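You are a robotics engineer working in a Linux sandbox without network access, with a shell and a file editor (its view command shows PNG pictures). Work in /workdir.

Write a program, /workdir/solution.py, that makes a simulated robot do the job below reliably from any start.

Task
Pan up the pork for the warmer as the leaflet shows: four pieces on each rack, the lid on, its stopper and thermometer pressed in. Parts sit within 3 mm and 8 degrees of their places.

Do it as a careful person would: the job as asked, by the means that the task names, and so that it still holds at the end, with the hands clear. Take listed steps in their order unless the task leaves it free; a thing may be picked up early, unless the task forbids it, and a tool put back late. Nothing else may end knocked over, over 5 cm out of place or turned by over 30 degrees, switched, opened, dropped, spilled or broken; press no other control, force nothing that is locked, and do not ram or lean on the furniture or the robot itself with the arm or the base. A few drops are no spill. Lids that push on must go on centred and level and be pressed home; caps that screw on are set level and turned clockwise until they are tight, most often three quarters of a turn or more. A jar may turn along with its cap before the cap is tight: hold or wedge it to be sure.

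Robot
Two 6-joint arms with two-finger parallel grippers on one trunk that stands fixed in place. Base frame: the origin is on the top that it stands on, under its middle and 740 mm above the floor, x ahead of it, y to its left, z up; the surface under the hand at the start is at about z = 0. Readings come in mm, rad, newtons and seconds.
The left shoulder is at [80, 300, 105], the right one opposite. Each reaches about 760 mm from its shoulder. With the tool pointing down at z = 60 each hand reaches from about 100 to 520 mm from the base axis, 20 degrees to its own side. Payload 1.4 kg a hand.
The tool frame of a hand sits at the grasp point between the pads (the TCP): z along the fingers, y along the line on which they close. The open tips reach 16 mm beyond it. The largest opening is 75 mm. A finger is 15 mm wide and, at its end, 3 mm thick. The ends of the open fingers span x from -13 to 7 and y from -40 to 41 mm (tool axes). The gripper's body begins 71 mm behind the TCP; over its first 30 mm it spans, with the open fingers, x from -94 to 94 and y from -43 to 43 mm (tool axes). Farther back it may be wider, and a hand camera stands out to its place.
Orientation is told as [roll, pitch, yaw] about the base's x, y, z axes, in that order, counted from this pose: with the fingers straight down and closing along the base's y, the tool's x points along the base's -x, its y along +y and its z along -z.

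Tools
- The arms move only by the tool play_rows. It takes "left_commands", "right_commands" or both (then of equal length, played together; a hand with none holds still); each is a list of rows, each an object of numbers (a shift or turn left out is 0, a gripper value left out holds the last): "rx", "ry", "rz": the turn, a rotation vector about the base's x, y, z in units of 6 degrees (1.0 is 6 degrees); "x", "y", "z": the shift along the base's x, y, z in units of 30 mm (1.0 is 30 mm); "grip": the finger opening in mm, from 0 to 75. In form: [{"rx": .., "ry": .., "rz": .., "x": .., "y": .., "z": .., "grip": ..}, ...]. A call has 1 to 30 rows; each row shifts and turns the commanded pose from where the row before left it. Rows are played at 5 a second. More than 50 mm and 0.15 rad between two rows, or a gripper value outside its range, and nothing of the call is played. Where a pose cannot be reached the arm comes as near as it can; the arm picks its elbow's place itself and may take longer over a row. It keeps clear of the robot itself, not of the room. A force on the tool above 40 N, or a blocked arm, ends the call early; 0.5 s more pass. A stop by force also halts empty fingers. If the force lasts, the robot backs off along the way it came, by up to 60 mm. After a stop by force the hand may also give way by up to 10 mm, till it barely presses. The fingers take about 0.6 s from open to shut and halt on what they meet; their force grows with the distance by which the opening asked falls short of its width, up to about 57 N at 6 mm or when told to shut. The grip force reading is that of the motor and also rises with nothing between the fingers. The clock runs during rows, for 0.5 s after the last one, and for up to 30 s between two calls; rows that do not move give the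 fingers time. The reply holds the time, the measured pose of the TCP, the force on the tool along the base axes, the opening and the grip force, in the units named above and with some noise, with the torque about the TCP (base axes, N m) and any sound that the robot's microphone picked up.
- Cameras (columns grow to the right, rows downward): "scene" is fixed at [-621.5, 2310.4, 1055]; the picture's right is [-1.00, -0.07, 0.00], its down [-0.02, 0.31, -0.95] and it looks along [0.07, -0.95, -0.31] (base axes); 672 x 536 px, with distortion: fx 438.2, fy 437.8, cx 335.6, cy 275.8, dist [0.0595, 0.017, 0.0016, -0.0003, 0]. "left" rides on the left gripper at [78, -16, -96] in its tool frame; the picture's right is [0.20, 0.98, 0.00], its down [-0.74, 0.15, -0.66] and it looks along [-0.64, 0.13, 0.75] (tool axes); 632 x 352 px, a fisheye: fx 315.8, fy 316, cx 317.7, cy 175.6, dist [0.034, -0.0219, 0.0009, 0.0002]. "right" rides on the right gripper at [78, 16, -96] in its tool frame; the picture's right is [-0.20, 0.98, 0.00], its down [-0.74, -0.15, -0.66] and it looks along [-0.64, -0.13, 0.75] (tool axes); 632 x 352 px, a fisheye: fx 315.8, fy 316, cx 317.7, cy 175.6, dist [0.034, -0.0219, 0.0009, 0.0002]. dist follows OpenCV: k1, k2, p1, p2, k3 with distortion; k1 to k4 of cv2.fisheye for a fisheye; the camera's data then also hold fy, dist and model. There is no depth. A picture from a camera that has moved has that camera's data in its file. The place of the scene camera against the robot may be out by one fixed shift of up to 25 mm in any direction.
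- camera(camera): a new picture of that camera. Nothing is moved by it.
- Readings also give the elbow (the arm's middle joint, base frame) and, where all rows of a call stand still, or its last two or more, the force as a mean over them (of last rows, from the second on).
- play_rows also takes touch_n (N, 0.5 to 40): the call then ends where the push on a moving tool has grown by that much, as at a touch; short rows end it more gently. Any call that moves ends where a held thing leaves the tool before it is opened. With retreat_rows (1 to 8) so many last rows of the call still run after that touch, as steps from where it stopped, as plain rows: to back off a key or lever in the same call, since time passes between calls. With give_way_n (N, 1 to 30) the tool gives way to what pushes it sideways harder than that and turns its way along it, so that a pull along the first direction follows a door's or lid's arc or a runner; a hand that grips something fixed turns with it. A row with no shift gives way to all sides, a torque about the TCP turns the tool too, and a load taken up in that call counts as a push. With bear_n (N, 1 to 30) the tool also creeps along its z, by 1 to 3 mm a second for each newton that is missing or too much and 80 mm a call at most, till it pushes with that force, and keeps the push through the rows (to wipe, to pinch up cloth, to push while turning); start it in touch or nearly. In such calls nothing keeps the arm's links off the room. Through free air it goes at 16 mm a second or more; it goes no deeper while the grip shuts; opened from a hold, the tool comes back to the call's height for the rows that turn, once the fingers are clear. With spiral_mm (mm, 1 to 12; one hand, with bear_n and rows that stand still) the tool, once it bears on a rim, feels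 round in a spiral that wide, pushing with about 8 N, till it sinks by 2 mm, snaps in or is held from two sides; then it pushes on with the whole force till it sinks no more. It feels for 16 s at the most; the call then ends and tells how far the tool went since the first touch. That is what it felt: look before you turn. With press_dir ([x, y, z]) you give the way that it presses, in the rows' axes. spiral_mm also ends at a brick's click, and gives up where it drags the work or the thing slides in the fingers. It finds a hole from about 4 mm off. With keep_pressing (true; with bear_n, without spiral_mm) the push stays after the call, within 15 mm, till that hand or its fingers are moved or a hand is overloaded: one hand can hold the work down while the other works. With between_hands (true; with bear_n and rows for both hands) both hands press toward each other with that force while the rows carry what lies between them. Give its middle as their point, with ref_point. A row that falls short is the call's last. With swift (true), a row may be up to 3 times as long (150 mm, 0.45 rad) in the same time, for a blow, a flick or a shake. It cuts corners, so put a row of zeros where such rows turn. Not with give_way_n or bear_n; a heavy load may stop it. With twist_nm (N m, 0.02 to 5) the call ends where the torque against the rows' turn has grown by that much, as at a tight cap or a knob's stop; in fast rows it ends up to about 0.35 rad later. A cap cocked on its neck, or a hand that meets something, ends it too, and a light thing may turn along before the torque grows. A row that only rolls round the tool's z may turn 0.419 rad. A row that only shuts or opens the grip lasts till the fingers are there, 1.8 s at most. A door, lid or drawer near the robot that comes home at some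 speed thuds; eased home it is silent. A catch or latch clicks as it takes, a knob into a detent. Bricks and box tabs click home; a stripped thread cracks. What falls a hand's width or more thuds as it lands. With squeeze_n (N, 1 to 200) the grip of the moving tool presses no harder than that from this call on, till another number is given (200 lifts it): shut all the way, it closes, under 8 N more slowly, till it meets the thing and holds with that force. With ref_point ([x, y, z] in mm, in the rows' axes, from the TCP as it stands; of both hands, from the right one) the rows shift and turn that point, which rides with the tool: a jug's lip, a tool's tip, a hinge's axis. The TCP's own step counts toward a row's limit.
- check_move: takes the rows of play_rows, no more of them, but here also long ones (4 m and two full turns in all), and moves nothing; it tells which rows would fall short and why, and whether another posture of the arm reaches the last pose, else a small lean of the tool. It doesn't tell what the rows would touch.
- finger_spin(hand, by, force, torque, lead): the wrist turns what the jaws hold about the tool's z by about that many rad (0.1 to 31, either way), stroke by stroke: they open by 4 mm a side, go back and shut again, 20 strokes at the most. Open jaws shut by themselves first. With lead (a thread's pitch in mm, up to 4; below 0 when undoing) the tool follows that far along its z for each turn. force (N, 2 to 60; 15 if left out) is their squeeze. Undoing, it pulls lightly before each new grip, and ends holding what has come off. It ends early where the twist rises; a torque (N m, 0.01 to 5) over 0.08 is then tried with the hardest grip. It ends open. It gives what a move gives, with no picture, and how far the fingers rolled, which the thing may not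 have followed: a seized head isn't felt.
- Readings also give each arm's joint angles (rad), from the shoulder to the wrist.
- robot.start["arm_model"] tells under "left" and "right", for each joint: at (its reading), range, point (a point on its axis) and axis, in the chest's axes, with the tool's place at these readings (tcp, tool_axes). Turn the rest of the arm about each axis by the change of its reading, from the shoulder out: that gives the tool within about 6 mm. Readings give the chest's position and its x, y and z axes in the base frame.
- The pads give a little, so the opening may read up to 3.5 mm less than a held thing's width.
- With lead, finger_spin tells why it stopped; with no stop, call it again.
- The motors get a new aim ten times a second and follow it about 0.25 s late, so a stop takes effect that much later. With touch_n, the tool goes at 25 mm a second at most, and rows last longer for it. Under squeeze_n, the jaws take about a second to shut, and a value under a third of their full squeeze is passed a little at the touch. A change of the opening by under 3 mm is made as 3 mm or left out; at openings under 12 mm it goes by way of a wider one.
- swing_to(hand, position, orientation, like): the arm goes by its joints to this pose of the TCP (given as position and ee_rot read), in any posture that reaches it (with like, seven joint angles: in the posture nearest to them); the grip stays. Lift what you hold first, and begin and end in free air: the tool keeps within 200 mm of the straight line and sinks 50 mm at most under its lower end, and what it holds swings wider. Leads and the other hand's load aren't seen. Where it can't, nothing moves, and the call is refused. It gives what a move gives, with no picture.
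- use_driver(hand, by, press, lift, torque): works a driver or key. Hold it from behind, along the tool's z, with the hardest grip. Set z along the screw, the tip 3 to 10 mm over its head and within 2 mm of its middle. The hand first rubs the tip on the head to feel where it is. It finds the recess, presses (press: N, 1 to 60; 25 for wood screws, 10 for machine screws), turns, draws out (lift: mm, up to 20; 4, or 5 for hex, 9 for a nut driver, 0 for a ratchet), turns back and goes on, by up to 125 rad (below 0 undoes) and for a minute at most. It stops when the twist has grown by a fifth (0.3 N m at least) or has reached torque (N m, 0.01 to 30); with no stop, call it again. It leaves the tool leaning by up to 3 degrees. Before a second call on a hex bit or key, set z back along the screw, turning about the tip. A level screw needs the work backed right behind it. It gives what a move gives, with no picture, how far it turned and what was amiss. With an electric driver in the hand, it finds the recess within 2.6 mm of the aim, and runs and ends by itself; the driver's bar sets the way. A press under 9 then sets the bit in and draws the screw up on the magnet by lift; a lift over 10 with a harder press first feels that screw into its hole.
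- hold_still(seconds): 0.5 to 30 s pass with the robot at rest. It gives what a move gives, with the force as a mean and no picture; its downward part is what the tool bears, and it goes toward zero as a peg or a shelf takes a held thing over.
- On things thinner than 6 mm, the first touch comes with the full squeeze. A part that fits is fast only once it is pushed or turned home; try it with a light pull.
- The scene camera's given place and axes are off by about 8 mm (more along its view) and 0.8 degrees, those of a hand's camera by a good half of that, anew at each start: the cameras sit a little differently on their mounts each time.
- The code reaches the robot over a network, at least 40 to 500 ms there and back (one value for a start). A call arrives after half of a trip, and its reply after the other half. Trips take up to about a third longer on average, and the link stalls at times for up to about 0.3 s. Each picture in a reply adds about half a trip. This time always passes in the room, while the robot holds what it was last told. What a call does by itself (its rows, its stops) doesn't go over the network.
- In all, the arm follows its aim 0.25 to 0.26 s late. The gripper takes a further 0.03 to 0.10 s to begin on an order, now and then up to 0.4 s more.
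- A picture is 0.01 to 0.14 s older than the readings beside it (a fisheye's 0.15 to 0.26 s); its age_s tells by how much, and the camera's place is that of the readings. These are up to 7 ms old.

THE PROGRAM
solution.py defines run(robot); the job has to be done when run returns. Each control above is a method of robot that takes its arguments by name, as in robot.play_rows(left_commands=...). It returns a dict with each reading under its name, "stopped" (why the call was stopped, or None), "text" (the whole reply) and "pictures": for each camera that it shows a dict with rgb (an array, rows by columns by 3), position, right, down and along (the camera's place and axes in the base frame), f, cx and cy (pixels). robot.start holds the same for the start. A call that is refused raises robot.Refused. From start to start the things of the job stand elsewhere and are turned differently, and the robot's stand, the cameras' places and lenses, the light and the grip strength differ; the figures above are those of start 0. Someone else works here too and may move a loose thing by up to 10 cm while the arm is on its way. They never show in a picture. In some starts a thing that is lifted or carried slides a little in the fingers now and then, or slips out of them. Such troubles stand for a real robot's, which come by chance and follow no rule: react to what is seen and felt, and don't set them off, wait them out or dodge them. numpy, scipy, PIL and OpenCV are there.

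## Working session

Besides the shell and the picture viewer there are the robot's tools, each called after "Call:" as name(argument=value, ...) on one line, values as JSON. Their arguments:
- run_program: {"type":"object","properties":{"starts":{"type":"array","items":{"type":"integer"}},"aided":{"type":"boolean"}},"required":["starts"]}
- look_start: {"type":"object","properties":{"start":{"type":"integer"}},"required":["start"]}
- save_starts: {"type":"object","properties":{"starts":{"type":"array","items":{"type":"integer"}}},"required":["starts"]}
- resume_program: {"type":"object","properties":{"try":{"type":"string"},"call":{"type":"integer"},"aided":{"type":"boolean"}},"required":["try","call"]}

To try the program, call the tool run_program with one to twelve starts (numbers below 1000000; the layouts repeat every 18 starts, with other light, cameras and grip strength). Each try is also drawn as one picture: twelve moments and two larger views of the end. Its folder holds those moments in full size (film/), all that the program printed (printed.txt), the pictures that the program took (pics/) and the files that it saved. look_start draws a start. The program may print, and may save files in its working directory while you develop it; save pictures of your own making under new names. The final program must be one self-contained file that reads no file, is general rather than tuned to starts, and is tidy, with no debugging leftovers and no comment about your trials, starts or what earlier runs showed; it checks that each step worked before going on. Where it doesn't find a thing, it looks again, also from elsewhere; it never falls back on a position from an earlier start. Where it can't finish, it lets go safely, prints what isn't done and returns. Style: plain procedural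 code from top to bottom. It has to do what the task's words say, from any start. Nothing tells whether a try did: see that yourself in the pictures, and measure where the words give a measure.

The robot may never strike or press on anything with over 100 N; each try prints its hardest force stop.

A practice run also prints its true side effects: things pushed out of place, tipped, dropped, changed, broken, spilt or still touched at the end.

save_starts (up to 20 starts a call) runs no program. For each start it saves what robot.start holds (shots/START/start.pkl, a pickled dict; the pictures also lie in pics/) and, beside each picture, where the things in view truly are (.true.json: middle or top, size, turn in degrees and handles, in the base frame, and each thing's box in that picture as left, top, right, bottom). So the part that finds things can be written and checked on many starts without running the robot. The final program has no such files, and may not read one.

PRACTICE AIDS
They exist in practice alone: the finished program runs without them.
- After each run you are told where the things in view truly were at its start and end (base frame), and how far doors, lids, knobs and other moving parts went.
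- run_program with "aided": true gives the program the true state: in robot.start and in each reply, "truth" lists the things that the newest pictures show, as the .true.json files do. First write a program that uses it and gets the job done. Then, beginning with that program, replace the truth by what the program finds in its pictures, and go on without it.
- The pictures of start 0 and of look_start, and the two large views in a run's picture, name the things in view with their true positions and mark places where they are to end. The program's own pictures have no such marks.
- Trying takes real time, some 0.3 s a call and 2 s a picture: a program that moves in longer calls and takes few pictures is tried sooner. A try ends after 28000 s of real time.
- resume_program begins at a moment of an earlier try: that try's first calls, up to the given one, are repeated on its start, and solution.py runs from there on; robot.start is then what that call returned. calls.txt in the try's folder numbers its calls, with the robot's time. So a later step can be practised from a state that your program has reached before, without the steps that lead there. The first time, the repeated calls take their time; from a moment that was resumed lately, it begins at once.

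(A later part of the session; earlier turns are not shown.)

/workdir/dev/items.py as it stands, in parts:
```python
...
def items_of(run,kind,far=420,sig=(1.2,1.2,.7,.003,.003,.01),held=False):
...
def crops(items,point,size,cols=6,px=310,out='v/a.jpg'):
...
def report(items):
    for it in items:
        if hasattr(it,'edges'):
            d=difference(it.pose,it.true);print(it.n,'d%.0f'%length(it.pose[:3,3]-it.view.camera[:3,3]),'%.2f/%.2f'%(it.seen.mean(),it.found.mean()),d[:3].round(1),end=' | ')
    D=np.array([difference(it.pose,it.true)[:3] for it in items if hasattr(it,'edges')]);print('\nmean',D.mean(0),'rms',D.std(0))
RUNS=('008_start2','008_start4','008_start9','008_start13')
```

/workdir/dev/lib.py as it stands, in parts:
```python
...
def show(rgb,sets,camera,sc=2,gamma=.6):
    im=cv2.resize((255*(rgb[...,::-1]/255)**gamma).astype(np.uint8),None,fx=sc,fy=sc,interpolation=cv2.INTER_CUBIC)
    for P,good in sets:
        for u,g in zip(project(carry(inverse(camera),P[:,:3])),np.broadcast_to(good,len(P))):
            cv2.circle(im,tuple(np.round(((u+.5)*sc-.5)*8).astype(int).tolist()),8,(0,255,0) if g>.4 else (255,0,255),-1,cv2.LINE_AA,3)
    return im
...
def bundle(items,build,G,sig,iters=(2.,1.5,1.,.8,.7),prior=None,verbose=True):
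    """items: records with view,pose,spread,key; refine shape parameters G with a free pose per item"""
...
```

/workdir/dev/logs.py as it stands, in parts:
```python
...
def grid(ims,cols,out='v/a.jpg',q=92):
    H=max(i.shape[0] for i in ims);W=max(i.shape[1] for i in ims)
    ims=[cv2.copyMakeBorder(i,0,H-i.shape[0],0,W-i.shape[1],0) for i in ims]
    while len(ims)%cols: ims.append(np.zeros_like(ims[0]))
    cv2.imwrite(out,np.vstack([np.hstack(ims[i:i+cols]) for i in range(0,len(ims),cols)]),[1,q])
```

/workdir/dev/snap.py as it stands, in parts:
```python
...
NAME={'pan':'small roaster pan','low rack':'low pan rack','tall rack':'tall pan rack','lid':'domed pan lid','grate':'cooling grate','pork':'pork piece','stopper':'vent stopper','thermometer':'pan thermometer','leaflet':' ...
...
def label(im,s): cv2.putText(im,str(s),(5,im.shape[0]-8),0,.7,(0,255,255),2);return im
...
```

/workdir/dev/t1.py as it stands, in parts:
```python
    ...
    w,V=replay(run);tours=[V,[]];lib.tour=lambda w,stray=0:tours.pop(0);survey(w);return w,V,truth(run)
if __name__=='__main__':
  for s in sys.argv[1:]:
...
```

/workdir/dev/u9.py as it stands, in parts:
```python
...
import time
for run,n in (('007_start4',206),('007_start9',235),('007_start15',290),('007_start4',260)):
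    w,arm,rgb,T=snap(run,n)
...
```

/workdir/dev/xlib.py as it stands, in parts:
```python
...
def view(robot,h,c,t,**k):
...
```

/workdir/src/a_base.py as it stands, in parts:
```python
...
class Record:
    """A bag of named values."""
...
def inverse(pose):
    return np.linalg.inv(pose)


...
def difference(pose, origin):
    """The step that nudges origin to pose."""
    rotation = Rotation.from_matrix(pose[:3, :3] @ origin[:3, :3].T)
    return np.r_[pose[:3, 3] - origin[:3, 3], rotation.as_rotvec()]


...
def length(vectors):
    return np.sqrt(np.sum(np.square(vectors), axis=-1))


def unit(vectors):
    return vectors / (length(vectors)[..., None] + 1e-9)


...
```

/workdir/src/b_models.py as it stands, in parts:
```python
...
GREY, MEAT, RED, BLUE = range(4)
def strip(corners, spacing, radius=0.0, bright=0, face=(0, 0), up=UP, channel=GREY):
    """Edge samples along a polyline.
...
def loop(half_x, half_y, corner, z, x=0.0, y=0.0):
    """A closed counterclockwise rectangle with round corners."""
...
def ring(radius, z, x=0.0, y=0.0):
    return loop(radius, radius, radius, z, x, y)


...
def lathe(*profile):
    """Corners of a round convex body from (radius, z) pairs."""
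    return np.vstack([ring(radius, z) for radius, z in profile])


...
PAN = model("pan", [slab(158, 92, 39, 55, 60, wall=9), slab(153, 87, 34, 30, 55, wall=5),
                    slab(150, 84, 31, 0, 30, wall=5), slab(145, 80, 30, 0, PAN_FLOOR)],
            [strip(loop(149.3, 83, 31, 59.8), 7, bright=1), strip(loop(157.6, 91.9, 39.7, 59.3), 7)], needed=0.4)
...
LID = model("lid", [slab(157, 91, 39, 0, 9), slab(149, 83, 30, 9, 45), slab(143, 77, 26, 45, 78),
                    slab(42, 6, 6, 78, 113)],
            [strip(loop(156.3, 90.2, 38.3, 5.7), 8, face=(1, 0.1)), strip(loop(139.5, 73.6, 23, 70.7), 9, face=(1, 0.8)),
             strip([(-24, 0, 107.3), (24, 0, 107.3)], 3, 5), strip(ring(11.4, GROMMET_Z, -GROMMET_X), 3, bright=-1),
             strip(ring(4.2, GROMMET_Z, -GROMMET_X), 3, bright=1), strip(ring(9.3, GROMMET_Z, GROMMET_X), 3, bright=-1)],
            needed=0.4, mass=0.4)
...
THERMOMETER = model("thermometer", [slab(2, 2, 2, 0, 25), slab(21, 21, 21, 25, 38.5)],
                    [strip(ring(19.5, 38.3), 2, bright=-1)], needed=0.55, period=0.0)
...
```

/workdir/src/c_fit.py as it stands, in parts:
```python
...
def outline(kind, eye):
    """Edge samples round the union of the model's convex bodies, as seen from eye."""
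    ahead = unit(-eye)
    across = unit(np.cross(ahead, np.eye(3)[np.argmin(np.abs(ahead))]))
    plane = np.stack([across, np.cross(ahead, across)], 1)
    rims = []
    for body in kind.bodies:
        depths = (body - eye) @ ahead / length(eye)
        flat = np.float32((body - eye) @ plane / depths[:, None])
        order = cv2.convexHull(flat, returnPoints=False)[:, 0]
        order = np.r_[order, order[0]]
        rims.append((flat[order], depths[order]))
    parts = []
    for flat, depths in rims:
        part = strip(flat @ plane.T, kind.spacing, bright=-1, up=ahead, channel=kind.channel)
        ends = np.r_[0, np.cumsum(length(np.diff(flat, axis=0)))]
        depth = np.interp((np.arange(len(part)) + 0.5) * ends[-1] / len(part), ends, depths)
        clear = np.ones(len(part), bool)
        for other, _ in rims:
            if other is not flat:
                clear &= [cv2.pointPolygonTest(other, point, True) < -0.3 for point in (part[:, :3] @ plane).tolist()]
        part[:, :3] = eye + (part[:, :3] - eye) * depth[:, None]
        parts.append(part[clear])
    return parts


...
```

View /workdir/v/a.jpg

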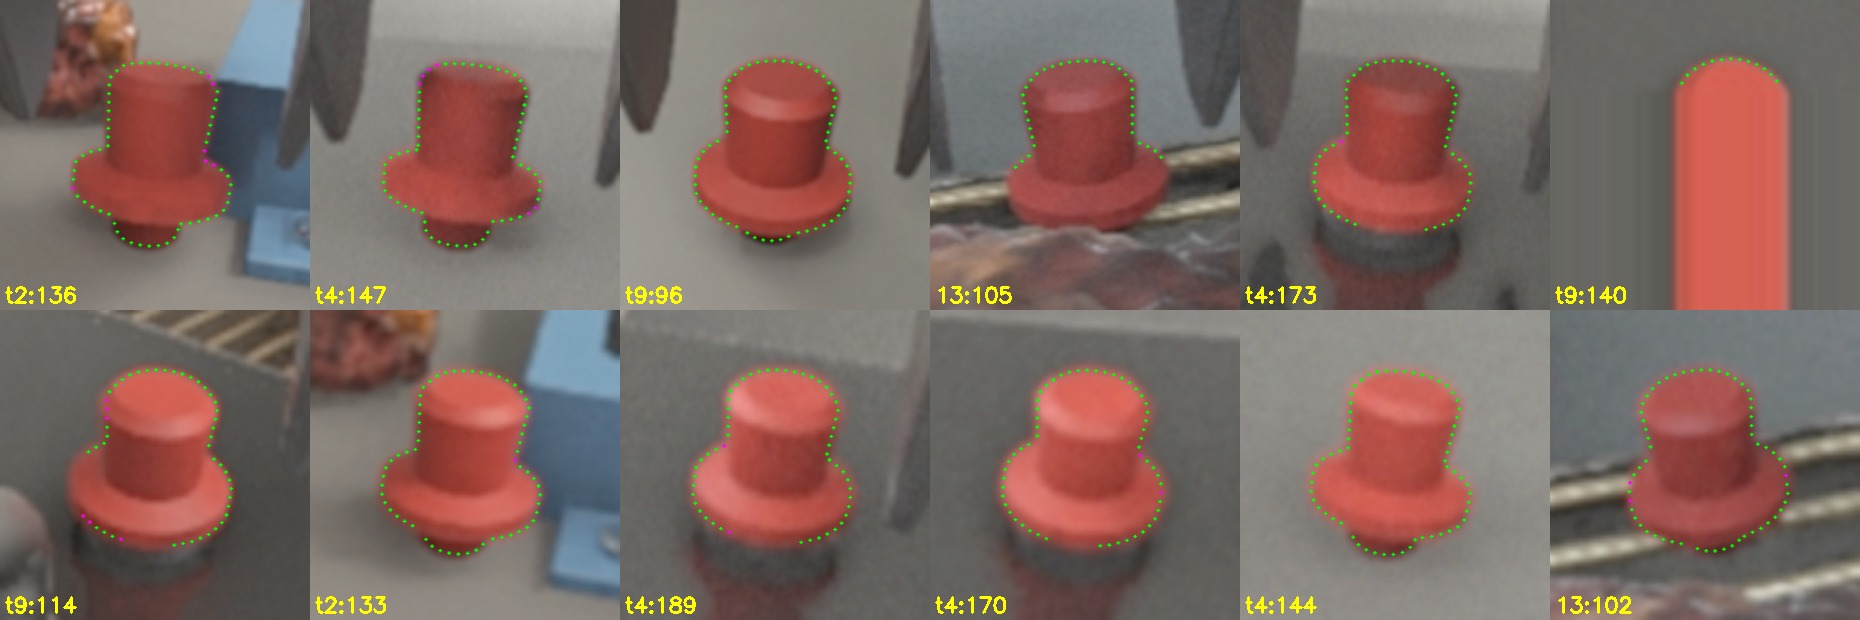

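```bash
cd /workdir; python3 - <<'E'
import re
s=open('src/c_fit.py').read()
s=s.replace("part = strip(flat @ plane.T, kind.spacing, bright=-1, up=ahead, channel=kind.channel)","part = strip(flat @ plane.T, kind.spacing, bright=1 if kind.channel == GREY else -1, up=ahead, channel=kind.channel)")
open('src/c_fit.py','w').write(s)
E
cat > dev/w2.py <<'E'
from items import *
items=[it for r in RUNS for it in items_of(r,LID,430)]+[it for r in ('007_start4','007_start9','007_start15') for it in items_of(r,LID,330)[::3]]
for it in items: it.screens=[s for s in it.screens if s[1] is not PAN.slabs]
eyes={it.key:(inverse(it.pose)@it.view.camera)[:3,3] for it in items}
def build(G,key):
    k=Record(bodies=[np.vstack([loop(G['fx'],G['fy'],G['fr'],z) for z in (G['fz'],G['fz']+1.5)]),
      np.vstack([loop(G['sx']+d,G['sy']+d,G['sr']+d,z) for d,z in ((G['wd'],7),(0,G['z1']),(-G['d2'],G['z2']),(-G['d3'],G['z3']))])],spacing=7,channel=GREY)
    a=np.linspace(0,np.pi/2,5);half=np.vstack([[(G['hx'],0,85)],np.c_[G['hx']-G['hb']+G['hb']*np.cos(a),0*a,G['hz']-G['hb']+G['hb']*np.sin(a)]])
    return np.vstack(outline(k,eyes[key])+[strip(np.vstack([half,half[::-1]*[-1,1,1]]),3,5.8,up=(0,1,0))]
      +[strip(ring(G[r],G[z],s*G['gx']),2*np.pi*G[r]/n,bright=b) for r,z,s,n,b in (('g1','gz',-1,24,-1),('h1','kz',-1,16,1),('g2','gz',1,20,-1),('h2','kz',1,10,1))]
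      +[strip(ring(G['cr'],G['cz'],s*G['hx']),2*np.pi*G['cr']/16,bright=-1,face=(1,.3)) for s in (-1,1)])
G=dict(fx=156.5,fy=90.5,fr=38.5,fz=5.5,sx=142,sy=76,sr=25,wd=7,z1=66,d2=2.5,z2=72,d3=8,z3=75,hx=34,hb=10,hz=107.3,gx=73.3,gz=79,kz=77.5,g1=11.4,h1=5,g2=9.3,h2=2.5,cr=8.5,cz=79)
if __name__=='__main__':
    G=bundle(items,build,G,{'*':2},iters=(4,3,3,2,2,1.5,1.5,1,1,.8,.7))
    report(items);its=[it for it in items if hasattr(it,'edges') and it.seen.mean()>.2]
    grid([label(show(it.rgb,[(it.edges,it.found)],it.view.camera,1),it.n) for it in its[::max(len(its)//12,1)][:12]],3)
E
OMP_NUM_THREADS=1 python3 dev/w2.py | cut -c1-3000
```

```text
4 0.676; 3 0.737; 3 0.756; 2 0.714; 2 0.729; 1.5 0.7; 1.5 0.708; 1 0.65; 1 0.656; 0.8 0.616; 0.7 0.59; {'fx': 157.13, 'fy': 91.41, 'fr': 38.4, 'fz': 3.92, 'sx': 144.32, 'sy': 78.1, 'sr': 25.57, 'wd': 4.39, 'z1': 59.22, 'd2': 3.32, 'z2': 66.81, 'd3': 13.89, 'z3': 74.8, 'hx': 33.91, 'hb': 11.92, 'hz': 105.33, 'gx': 73.44, 'gz': 78.47, 'kz': 77.25, 'g1': 11.29, 'h1': 6.02, 'g2': 9.14, 'h2': 2.59, 'cr': 8.02, 'cz': 80.21}
t2:44 d246 0.39/0.66 [ 1.   0.6 -0.9] | t2:47 d179 0.31/0.52 [-0.6 -0.1 -0.7] | t2:128 d248 0.36/0.44 [1.3 1.7 1. ] | t2:131 d350 0.63/0.59 [-0.8 -1.1  1. ] | t2:144 d218 0.58/0.69 [-0.9 -0.8 -0.1] | t2:147 d199 0.56/0.49 [-1.3 -0.5  0.5] | t4:44 d284 0.54/0.64 [ 1.4 -0.3  0.3] | t4:47 d215 0.47/0.50 [ 1.3 -1.2  1.4] | t4:50 d281 0.54/0.63 [1.7 0.1 0.5] | t4:53 d215 0.48/0.50 [ 0.5 -1.4  0.7] | t4:56 d282 0.54/0.64 [ 1.  -0.5  0.4] | t4:59 d215 0.48/0.49 [ 1.4 -0.6  0.9] | t4:62 d282 0.54/0.64 [ 1.4 -0.1  0.2] | t4:65 d216 0.48/0.47 [ 1.3 -1.1  1.7] | t4:84 d293 0.59/0.54 [-1.9 -3.1  3.4] | t4:86 d342 0.69/0.64 [-0.5 -1.5  0.5] | t4:88 d276 0.49/0.60 [-0.8  0.7  0.1] | t4:91 d209 0.43/0.70 [0.2 1.8 0.2] | t4:140 d282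 0.37/0.57 [0.5 2.6 2.6] | t4:142 d314 0.58/0.56 [-0.9 -1.2  0.3] | t4:155 d227 0.64/0.57 [ 1.5 -0.7 -1. ] | t4:159 d222 0.61/0.54 [ 1.4 -0.1 -0.4] | t4:168 d264 0.53/0.44 [0.5 1.2 0. ] | t4:170 d270 0.55/0.61 [ 1.7 -0.5 -1.1] | t4:173 d208 0.48/0.47 [ 0.3  0.5 -0.4] | t4:177 d229 0.64/0.80 [ 0.8  0.5 -0.6] | t4:180 d216 0.57/0.69 [ 0.6  0.5 -0.5] | t4:189 d257 0.56/0.56 [ 0.2 -0.5 -0.9] | t4:222 d395 0.06/0.43 [-1.1  0.2  1.3] | t9:44 d235 0.58/0.40 [-0.   1.2  0.3] | t9:47 d173 0.31/0.40 [ 1.6 -0.7  0.3] | t9:50 d234 0.60/0.40 [ 0.6 -0.5  1.1] | t9:52 d305 0.67/0.80 [ 1.7 -0.6  1.5] | t9:54 d233 0.59/0.40 [ 0.5 -1.9  0.5] | t9:57 d170 0.29/0.36 [-1.6 -0.  -0. ] | t9:60 d234 0.58/0.39 [-0.3 -0.3  1.1] | t9:62 d319 0.42/0.82 [ 0.6 -2.1  2. ] | t9:64 d232 0.59/0.40 [ 0.4 -0.   1.1] | t9:67 d172 0.31/0.41 [ 1.1 -1.3 -0.2] | t9:88 d230 0.49/0.35 [0.8 1.9 1. ] | t9:90 d368 0.90/0.74 [ 0.7 -0.2 -1.2] | t9:93 d150 0.08/0.56 [ 1.8  0.3 -0.6] | t9:102 d205 0.36/0.63 [-0.6 -0.4 -1.6] | t9:105 d187 0.37/0.66 [-0.4  0.2 -0.5] | t9:114 d207 0.35/0.70 [ 0.4  0.6 -0.3] | t9:126 d197 0.37/0.67 [-1.1  0.6 -1. ] | t9:130 d186 0.36/0.66 [-1.1  0.1 -0.1] | t9:138 d219 0.37/0.73 [-0.6  0.6 -0.2] | t9:140 d233 0.40/0.79 [-0.5 -0.1  0.1] | t9:143 d171 0.31/0.43 [-0.  -0.7 -0.9] | 13:44 d271 0.47/0.55 [ 1.2 -2.3 -1.1] | 13:47 d200 0.40/0.60 [ 1.5 -0.4 -0.6] | 13:71 d276 0.37/0.59 [ 1.5 -0.5 -0.7] | 13:73 d350 0.58/0.68 [-0.4 -0.8  1. ] | 13:76 d325 0.45/0.73 [1.3 0.  0.2] | 13:78 d268 0.47/0.64 [ 1.   0.1 -0.3] | 13:81 d205 0.41/0.57 [ 1.1 -1.6 -1.5] | 13:84 d276 0.49/0.71 [ 1.5 -1.2 -1.3] | 13:86 d347 0.71/0.83 [1.6 0.2 0.9] | 13:88 d270 0.48/0.56 [ 0.9 -1.9 -1.3] | 13:91 d205 0.41/0.57 [ 1.  -1.  -1.9] | 13:94 d275 0.49/0.70 [ 1.5 -1.2 -1.5] | 13:96 d287 0.76/0.80 [1.3 0.5 1. ] | 13:98 d368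 0.78/0.87 [1.5 0.4 0.3] | 13:112 d259 0.68/0.69 [0.3 0.3 0.2] | 13:115 d245 0.65/0.69 [0.1 0.3 0.9] | t4:55 d323 0.17/0.52 [-1.4  1.3 -0.8] | t9:208 d232 0.14/0.54 [ 1.9  0.1 -2. ] | 
mean [ 0.48 -0.23  0.06] rms [0.99 1.02 1.04]
```

View /workdir/v/a.jpg

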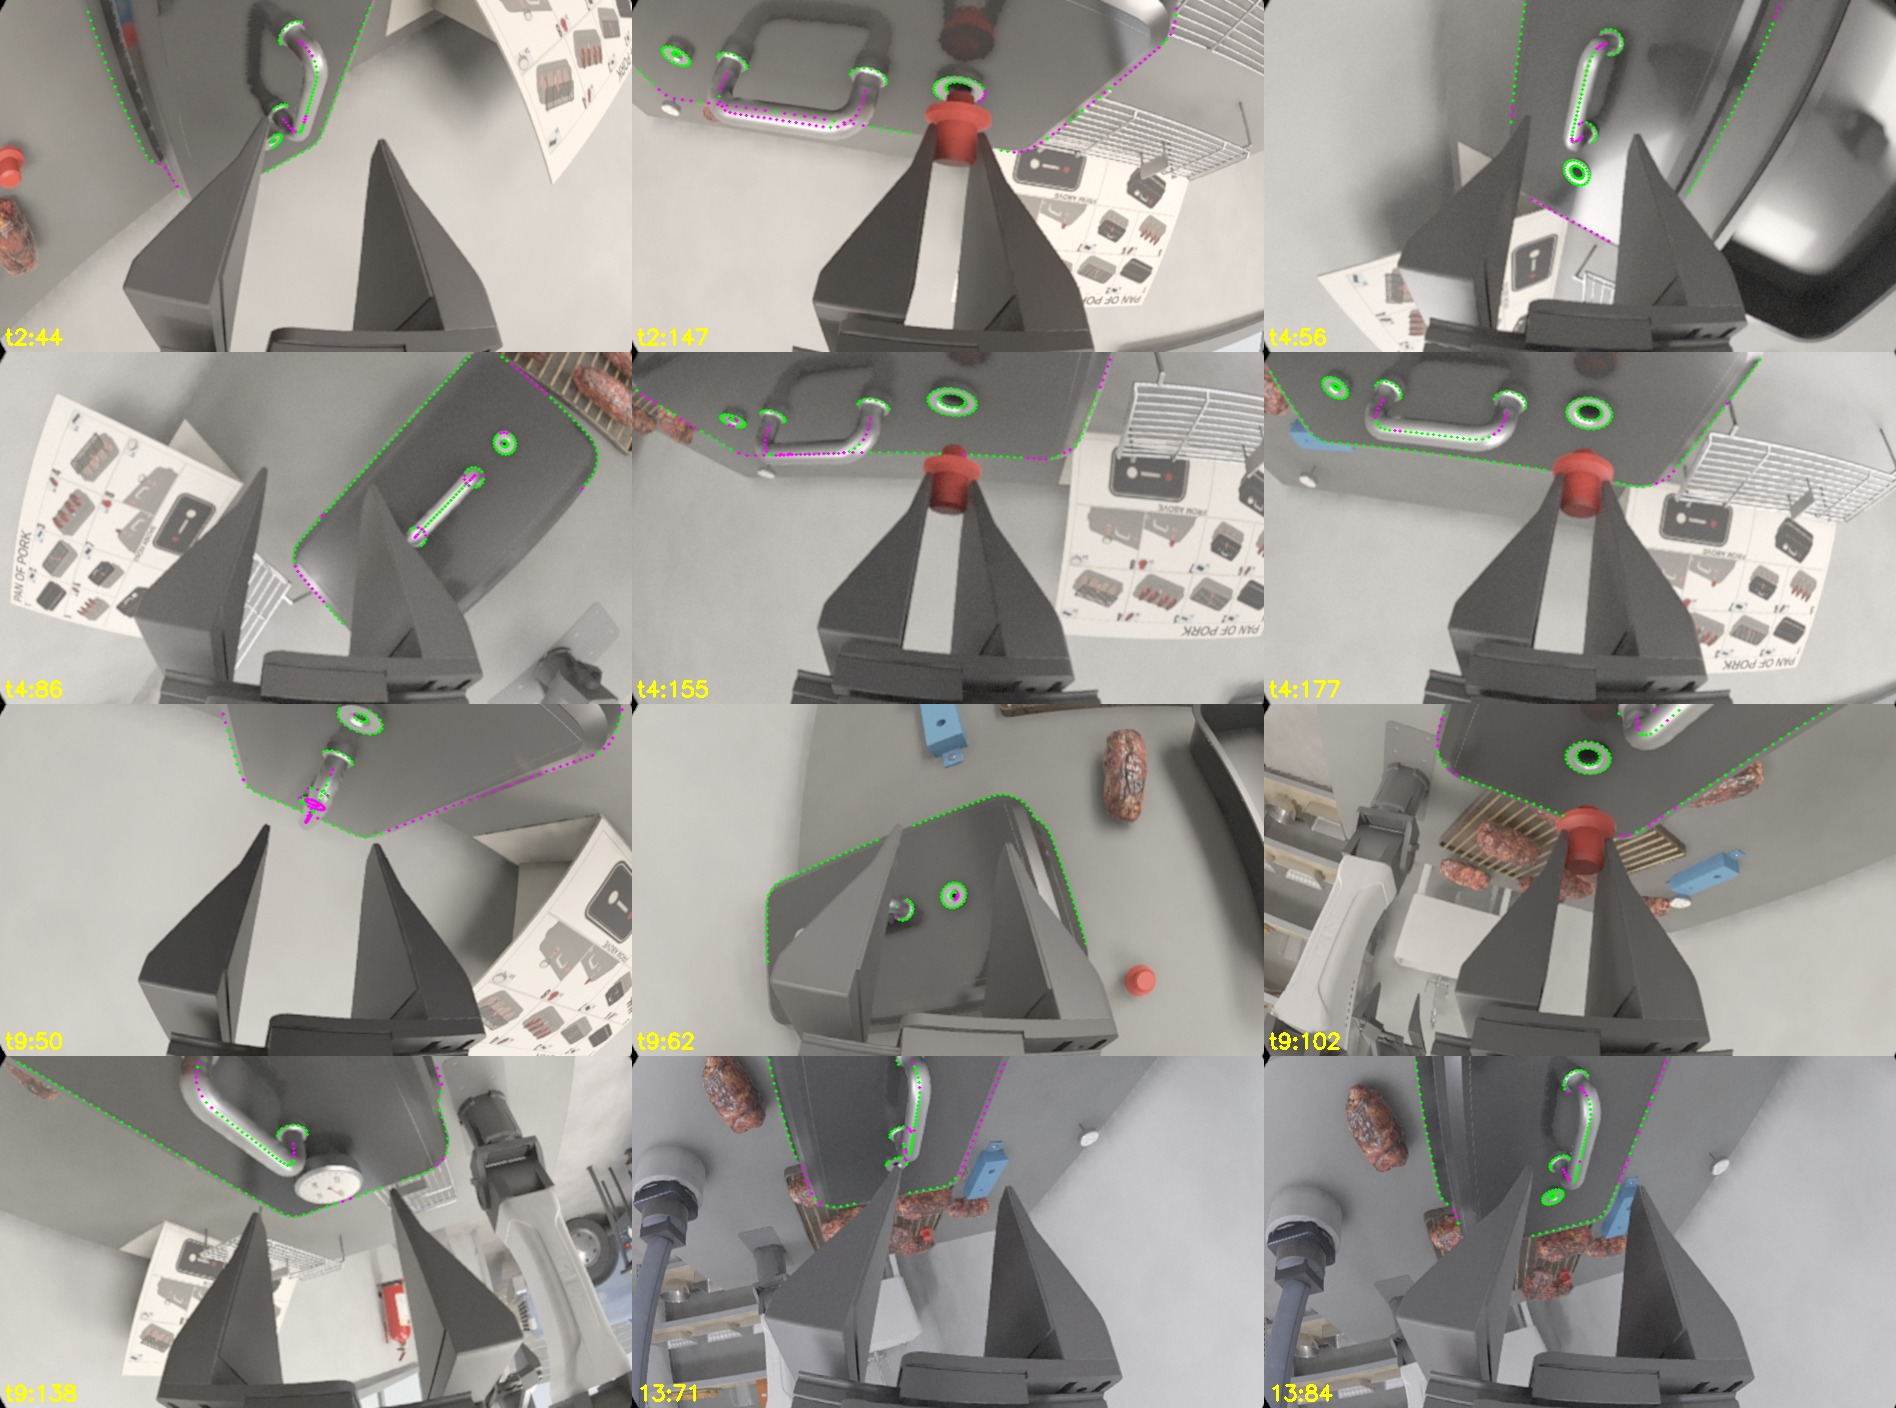

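```bash
cd /workdir; python3 - <<'E'
s=open('src/c_fit.py').read()
s=s.replace("bright=1 if kind.channel == GREY else -1,","bright=0 if kind.channel == GREY else -1,")
open('src/c_fit.py','w').write(s)
E
cat > dev/w3.py <<'E'
from w2 import *
import w2
def build2(G,key):
    k=Record(bodies=[np.vstack([loop(G['fx'],G['fy'],G['fr'],z) for z in (G['fz'],G['fz']+2)]),
      np.vstack([loop(G['sx']+d,G['sy']+d,G['sr']+d,z) for d,z in ((G['wd'],7),(0,G['z1']),(-G['d2'],G['z2']),(-G['d3'],G['z3']))])],spacing=7,channel=GREY)
    a=np.linspace(0,np.pi/2,5);half=np.vstack([[(G['hx'],0,85)],np.c_[G['hx']-G['hb']+G['hb']*np.cos(a),0*a,G['hz']-G['hb']+G['hb']*np.sin(a)]])
    t=strip(np.vstack([half,half[::-1]*[-1,1,1]]),3,up=(0,1,0));n=unit(np.cross(t[:,3:6],eyes[key]-t[:,:3]));T=[]
    for s in (-1,1): u=t.copy();u[:,:3]+=s*G['hr']*n;T.append(u)
    return np.vstack(outline(k,eyes[key])+T
      +[strip(ring(G[r],G[z],s*G['gx']),2*np.pi*G[r]/n,bright=b) for r,z,s,n,b in (('g1','gz',-1,24,-1),('h1','kz',-1,16,1),('g2','gz',1,20,-1),('h2','kz',1,10,1))]
      +[strip(ring(G['cr'],G['cz'],s*G['hx']),2*np.pi*G['cr']/16,bright=-1,face=(1,.3)) for s in (-1,1)])
G={'fx': 157.13, 'fy': 91.41, 'fr': 38.4, 'fz': 3.92, 'sx': 144.32, 'sy': 78.1, 'sr': 25.57, 'wd': 4.39, 'z1': 59.22, 'd2': 3.32, 'z2': 66.81, 'd3': 13.89, 'z3': 74.8, 'hx': 33.91, 'hb': 11.92, 'hz': 106.3, 'gx': 73.44, 'gz': 78.47, 'kz': 77.25, 'g1': 11.29, 'h1': 6.02, 'g2': 9.14, 'h2': 2.59, 'cr': 8.02, 'cz': 80.21,'hr':6.3}
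G=bundle(items,build2,G,{'*':2},iters=(3,2,2,1.5,1.5,1,1,.8,.7,.7,.7))
D=np.array([difference(it.pose,it.true)[:3] for it in items if hasattr(it,'edges')]);print('\nmean',D.mean(0),'rms',D.std(0))
its=[it for it in items if it.n in ('t2:147','t4:47','t9:47','t9:138','13:91','t9:90')]
grid([label(show(it.rgb,[(it.edges,it.found)],it.view.camera,1.5),it.n) for it in its],2)
E
OMP_NUM_THREADS=1 python3 dev/w3.py | cut -c1-3000
```

```text
3 0.716; 2 0.721; 2 0.75; 1.5 0.717; 1.5 0.727; 1 0.657; 1 0.671; 0.8 0.632; 0.7 0.616; 0.7 0.626; 0.7 0.629; {'fx': 156.99, 'fy': 91.23, 'fr': 39.58, 'fz': 4.68, 'sx': 144.63, 'sy': 78.74, 'sr': 27.03, 'wd': 3.87, 'z1': 59.14, 'd2': 2.77, 'z2': 65.69, 'd3': 14.12, 'z3': 74.7, 'hx': 33.95, 'hb': 11.75, 'hz': 104.43, 'gx': 73.47, 'gz': 78.43, 'kz': 77.2, 'g1': 11.31, 'h1': 6.02, 'g2': 9.13, 'h2': 2.59, 'cr': 8.04, 'cz': 80.19, 'hr': 5.97}

mean [ 0.57 -0.16  0.05] rms [0.85 0.84 0.94]
```

View /workdir/v/a.jpg

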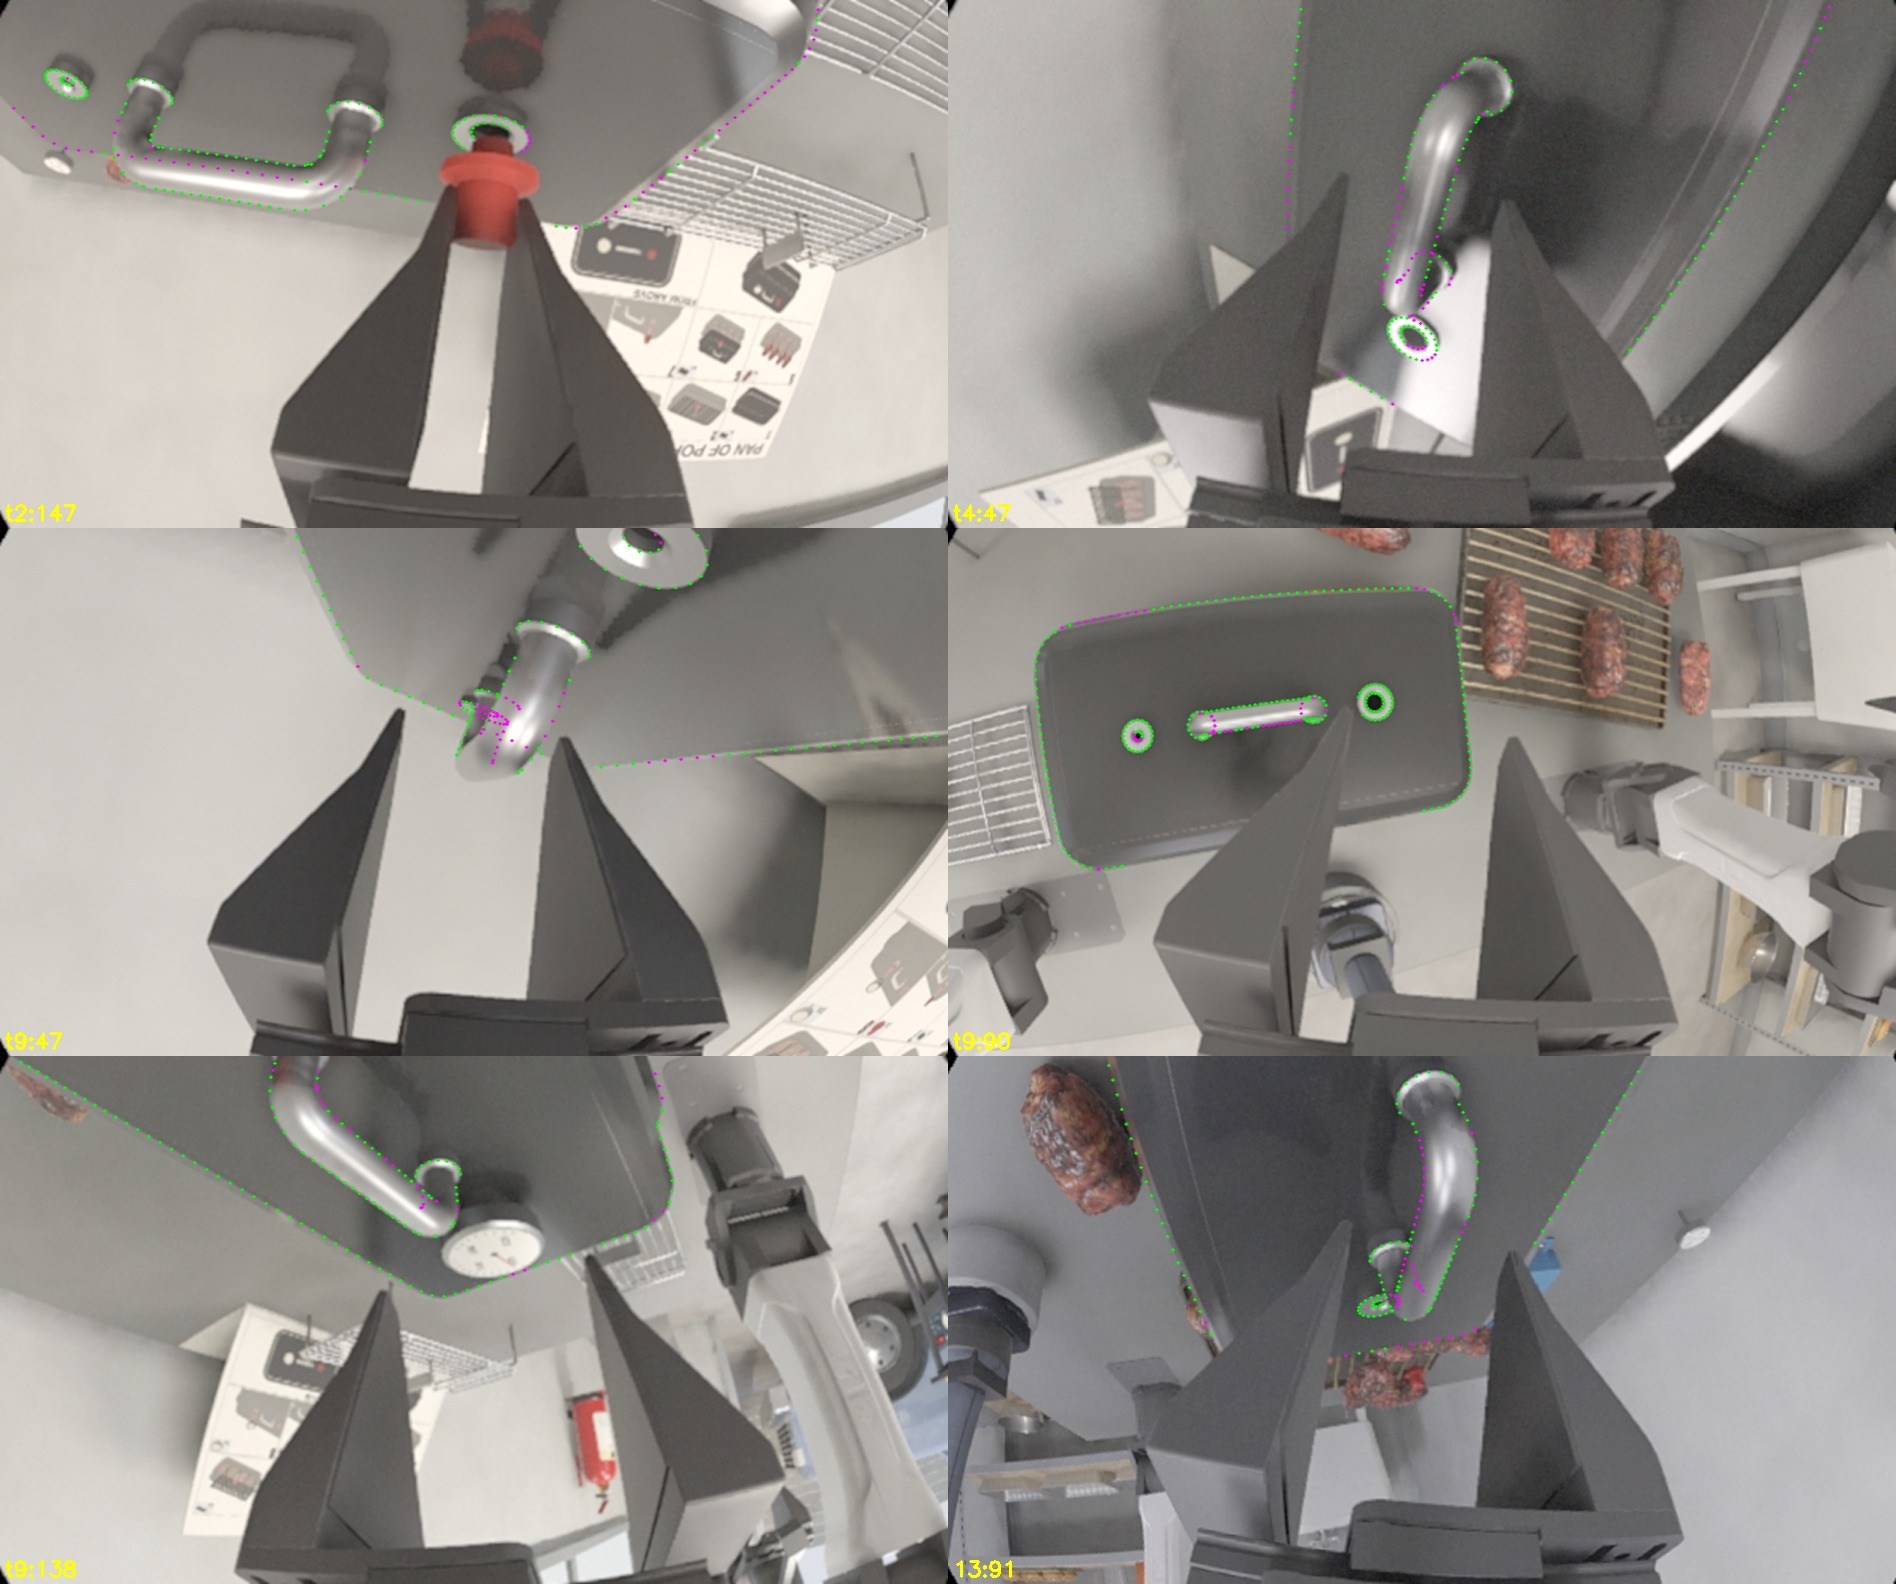

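```bash
cd /workdir; cat > dev/w4.py <<'E'
from items import *
items=[it for r in RUNS+('007_start4','007_start9','007_start15') for it in items_of(r,PAN,480)]
eyes={it.key:(inverse(it.pose)@it.view.camera)[:3,3] for it in items}
items=[it for it in items if (abs(eyes[it.key][0])>230 or abs(eyes[it.key][1])>160)]
lidon={it.key:any(u['name']==NAME['lid'] and u['foot_top_z'][0]>40 for u in it.T) for it in items}
def build(G,key):
    k=Record(bodies=[np.vstack([loop(157.6,91.9,39.7,z) for z in (57,60)]),
      np.vstack([loop(G['x']+d,G['y']+d,G['r']+d,z) for d,z in ((-G['f'],0),(-.3*G['f'],.3*G['g']),(0,G['g']),(G['d'],57))])],spacing=7,channel=GREY)
    o=outline(k,eyes[key])[1];o[:,6:9]=unit(np.cross(o[:,3:6],-eyes[key]));o[o[:,2]>30,9:12]=-eyes[key]
    return np.vstack([o]+([] if lidon[key] else [PAN.edges]))
G=dict(x=147,y=81,r=29,f=8,g=8,d=5)
G=bundle(items,build,G,{'*':3},iters=(4,3,3,2,2,1.5,1.5,1,1,.8,.7))
its=[it for it in items if hasattr(it,'edges') and (it.edges[:,2]<25).sum()>12];print(len(its),[(it.n,it.found[it.edges[:,2]<25].mean().round(2)) for it in its])
grid([label(show(it.rgb,[(it.edges,it.found)],it.view.camera,1),it.n) for it in its[::max(len(its)//9,1)][:9]],3)
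E
OMP_NUM_THREADS=1 python3 dev/w4.py | sed 's/np.float64//g' | cut -c1-1500
```

```text
4 0.812; 3 0.808; 3 0.848; 2 0.81; 2 0.828; 1.5 0.788; 1.5 0.804; 1 0.73; 1 0.742; 0.8 0.699; 0.7 0.674; {'x': 147.82, 'y': 82.75, 'r': 31.21, 'f': 3.9, 'g': 8.92, 'd': 2.25}
31 [('t4:47', (0.81)), ('t4:53', (0.82)), ('t4:59', (0.82)), ('t4:65', (0.84)), ('t9:62', (0.79)), ('13:44', (0.17)), ('13:47', (0.3)), ('t4:68', (0.91)), ('t4:70', (0.86)), ('t4:73', (0.65)), ('t4:97', (0.89)), ('t4:100', (0.9)), ('t4:125', (0.88)), ('t4:128', (0.9)), ('t4:154', (0.85)), ('t4:157', (0.91)), ('t4:181', (0.82)), ('t9:44', (0.94)), ('t9:47', (0.84)), ('t9:185', (0.89)), ('t9:208', (0.66)), ('t9:211', (0.24)), ('15:69', (0.93)), ('15:71', (0.91)), ('15:74', (0.88)), ('15:125', (0.92)), ('15:128', (0.71)), ('15:152', (0.81)), ('15:239', (0.81)), ('15:266', (0.53)), ('15:269', (0.46))]
```

View /workdir/v/a.jpg

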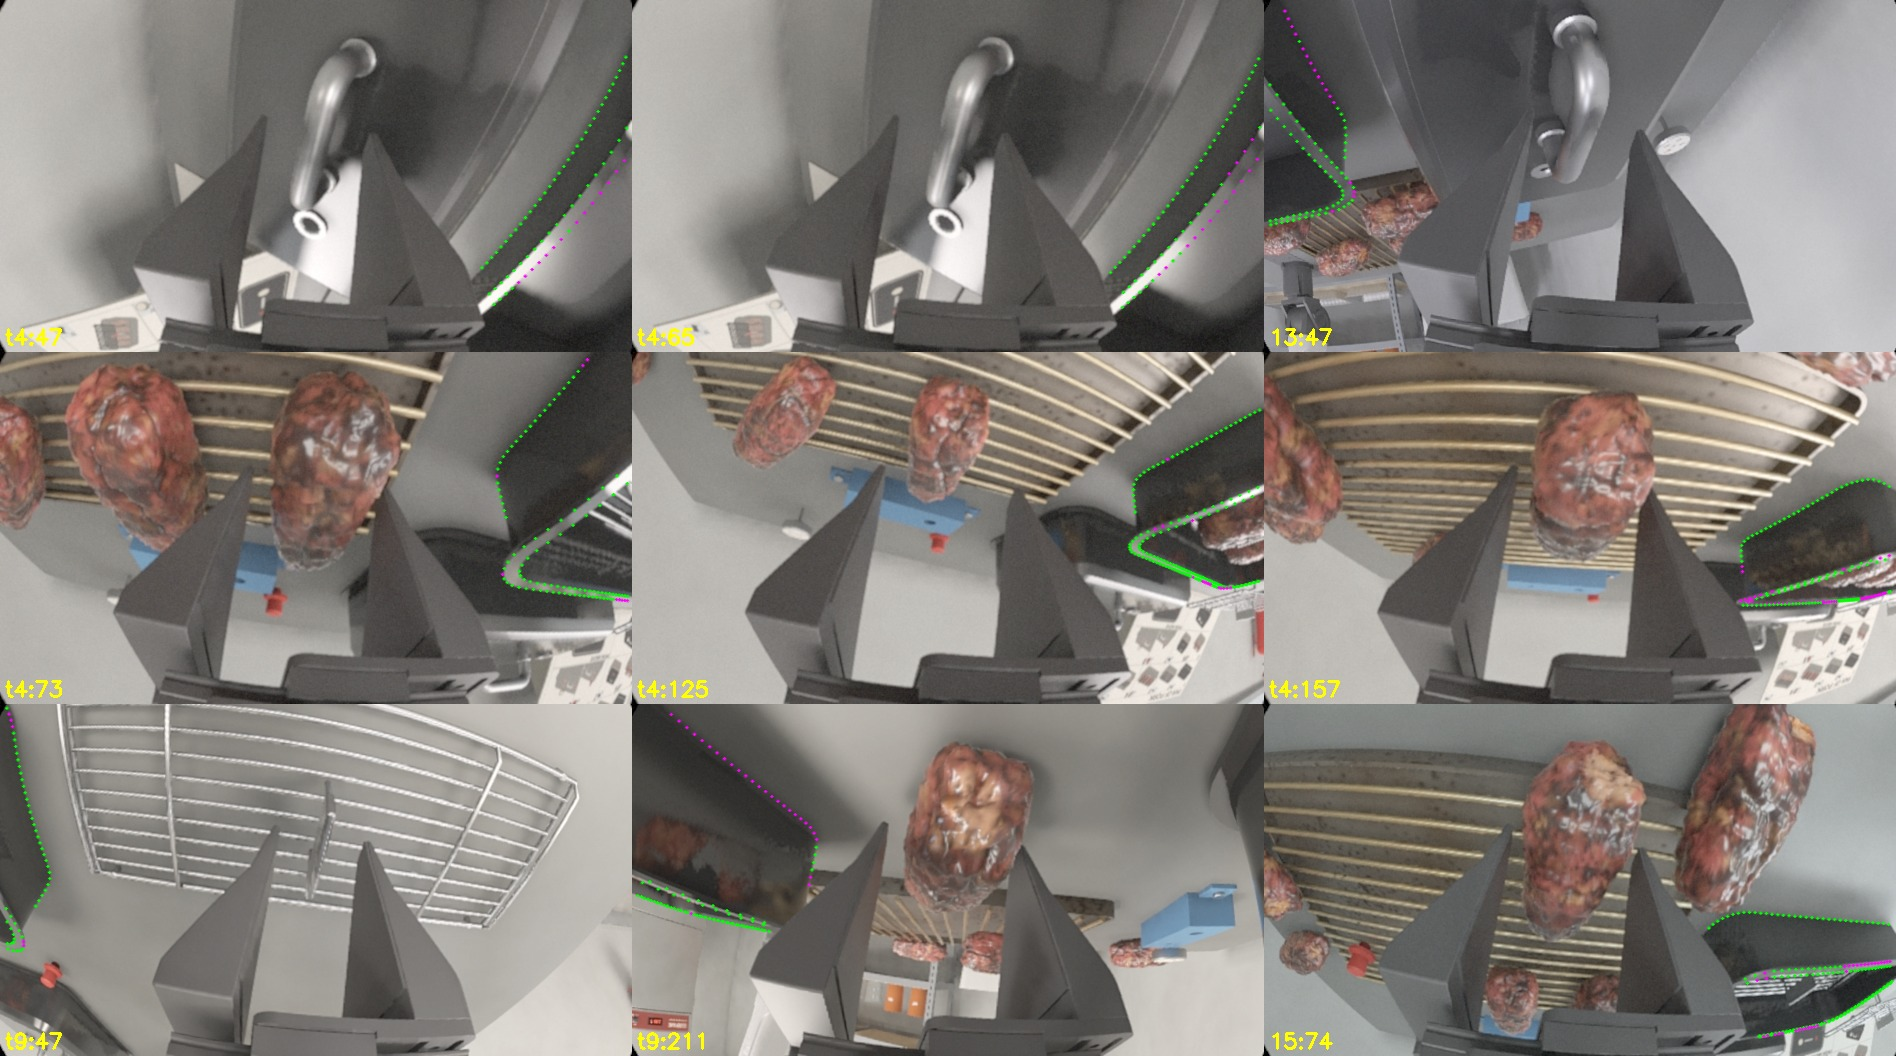

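```bash
cd /workdir; cat > dev/w5.py <<'E'
from items import *
items=[it for r in RUNS+('007_start4','007_start9','007_start15') for it in items_of(r,THERMOMETER,330)]
items+=[it for it in items_of('008_start9',THERMOMETER,330,sig=(1.5,1.5,1,.03,.03,.01),held=True)]
eyes={it.key:(inverse(it.pose)@it.view.camera)[:3,3] for it in items}
def build(G,key):
    k=Record(bodies=[lathe((G['rs'],0),(G['rs'],22)),lathe((G['rn'],G['zn']),(G['rn'],26)),lathe((G['r0'],G['z0']),(G['r1'],G['z1']),(G['r1'],G['z2']),(G['rd'],G['zd']))],spacing=2,channel=GREY)
    return np.vstack([strip(ring(G['rd'],G['zd']),2*np.pi*G['rd']/60,bright=-1)]+outline(k,eyes[key]))
G=dict(rs=2,rn=7,zn=22,r0=19.5,z0=26,r1=21,z1=27.5,z2=36.5,rd=19,zd=38.3)
G=bundle(items,build,G,{'*':1.},iters=(3,3,2,2,1.5,1.5,1,1,.8,.7))
report(items);crops(sorted(items,key=lambda it:length(eyes[it.key]))[:40],(0,0,22),70)
from w4 import items as I
def build(G,key): return np.vstack([strip(loop(G['x'],G['y'],G['r'],G['z']),7,bright=1,face=(1,-.25))[:118],PAN.edges])
for it in I: it.key=0
bundle(I,build,dict(x=146.8,y=81.7,r=30,z=2.3),{'*':3},iters=(2,1.5,1.5,1,1,.8,.7))
E
sed -i 's/^G=bundle/if __name__!="__main__": raise_=1\nelse: G=bundle/; s/^its=/if __name__=="__main__": its=/; s/^grid/if __name__=="__main__": grid/' dev/w4.py
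OMP_NUM_THREADS=1 python3 dev/w5.py | sed 's/np.float64//g' | cut -c1-1500
```

```text
3 0.656; 3 0.76; 2 0.696; 2 0.714; 1.5 0.665; 1.5 0.672; 1 0.598; 1 0.62; 0.8 0.597; 0.7 0.602; {'rs': 2.27, 'rn': 7.49, 'zn': 20.83, 'r0': 19.99, 'z0': 25.65, 'r1': 20.97, 'z1': 28.15, 'z2': 35.53, 'rd': 19.14, 'zd': 37.53}
t2:136 d310 0.50/0.61 [-1.  -0.2  0.3] | t4:147 d291 0.95/0.66 [ 2.4  1.9 -1.2] | t4:192 d209 1.00/0.68 [ 0.2 -1.1 -2. ] | t9:117 d221 1.00/0.57 [-0.4 -1.  -0.1] | t9:120 d154 1.00/0.62 [-1.3  1.4  0. ] | t9:138 d215 0.72/0.77 [0.2 0.9 0.8] | t9:140 d223 0.81/0.72 [0.2 1.  0.7] | t9:143 d159 0.82/0.67 [ 0.1  0.5 -0.8] | 15:128 d308 0.69/0.50 [-0.6  0.7 -1.3] | 15:321 d266 1.00/0.61 [0.2 0.5 1.8] | 15:324 d204 0.96/0.63 [-0.3 -1.9 -0.1] | t9:126 d155 0.70/0.38 [1.1 0.3 0.1] | t9:130 d156 0.69/0.40 [0.5 0.8 0.6] | 
mean [ 0.08  0.28 -0.09] rms [0.9  1.03 0.98]
2 0.734; 1.5 0.787; 1.5 0.803; 1 0.73; 1 0.743; 0.8 0.696; 0.7 0.67; {'x': 146.61, 'y': 81.44, 'r': 29.62, 'z': 2.17}
```

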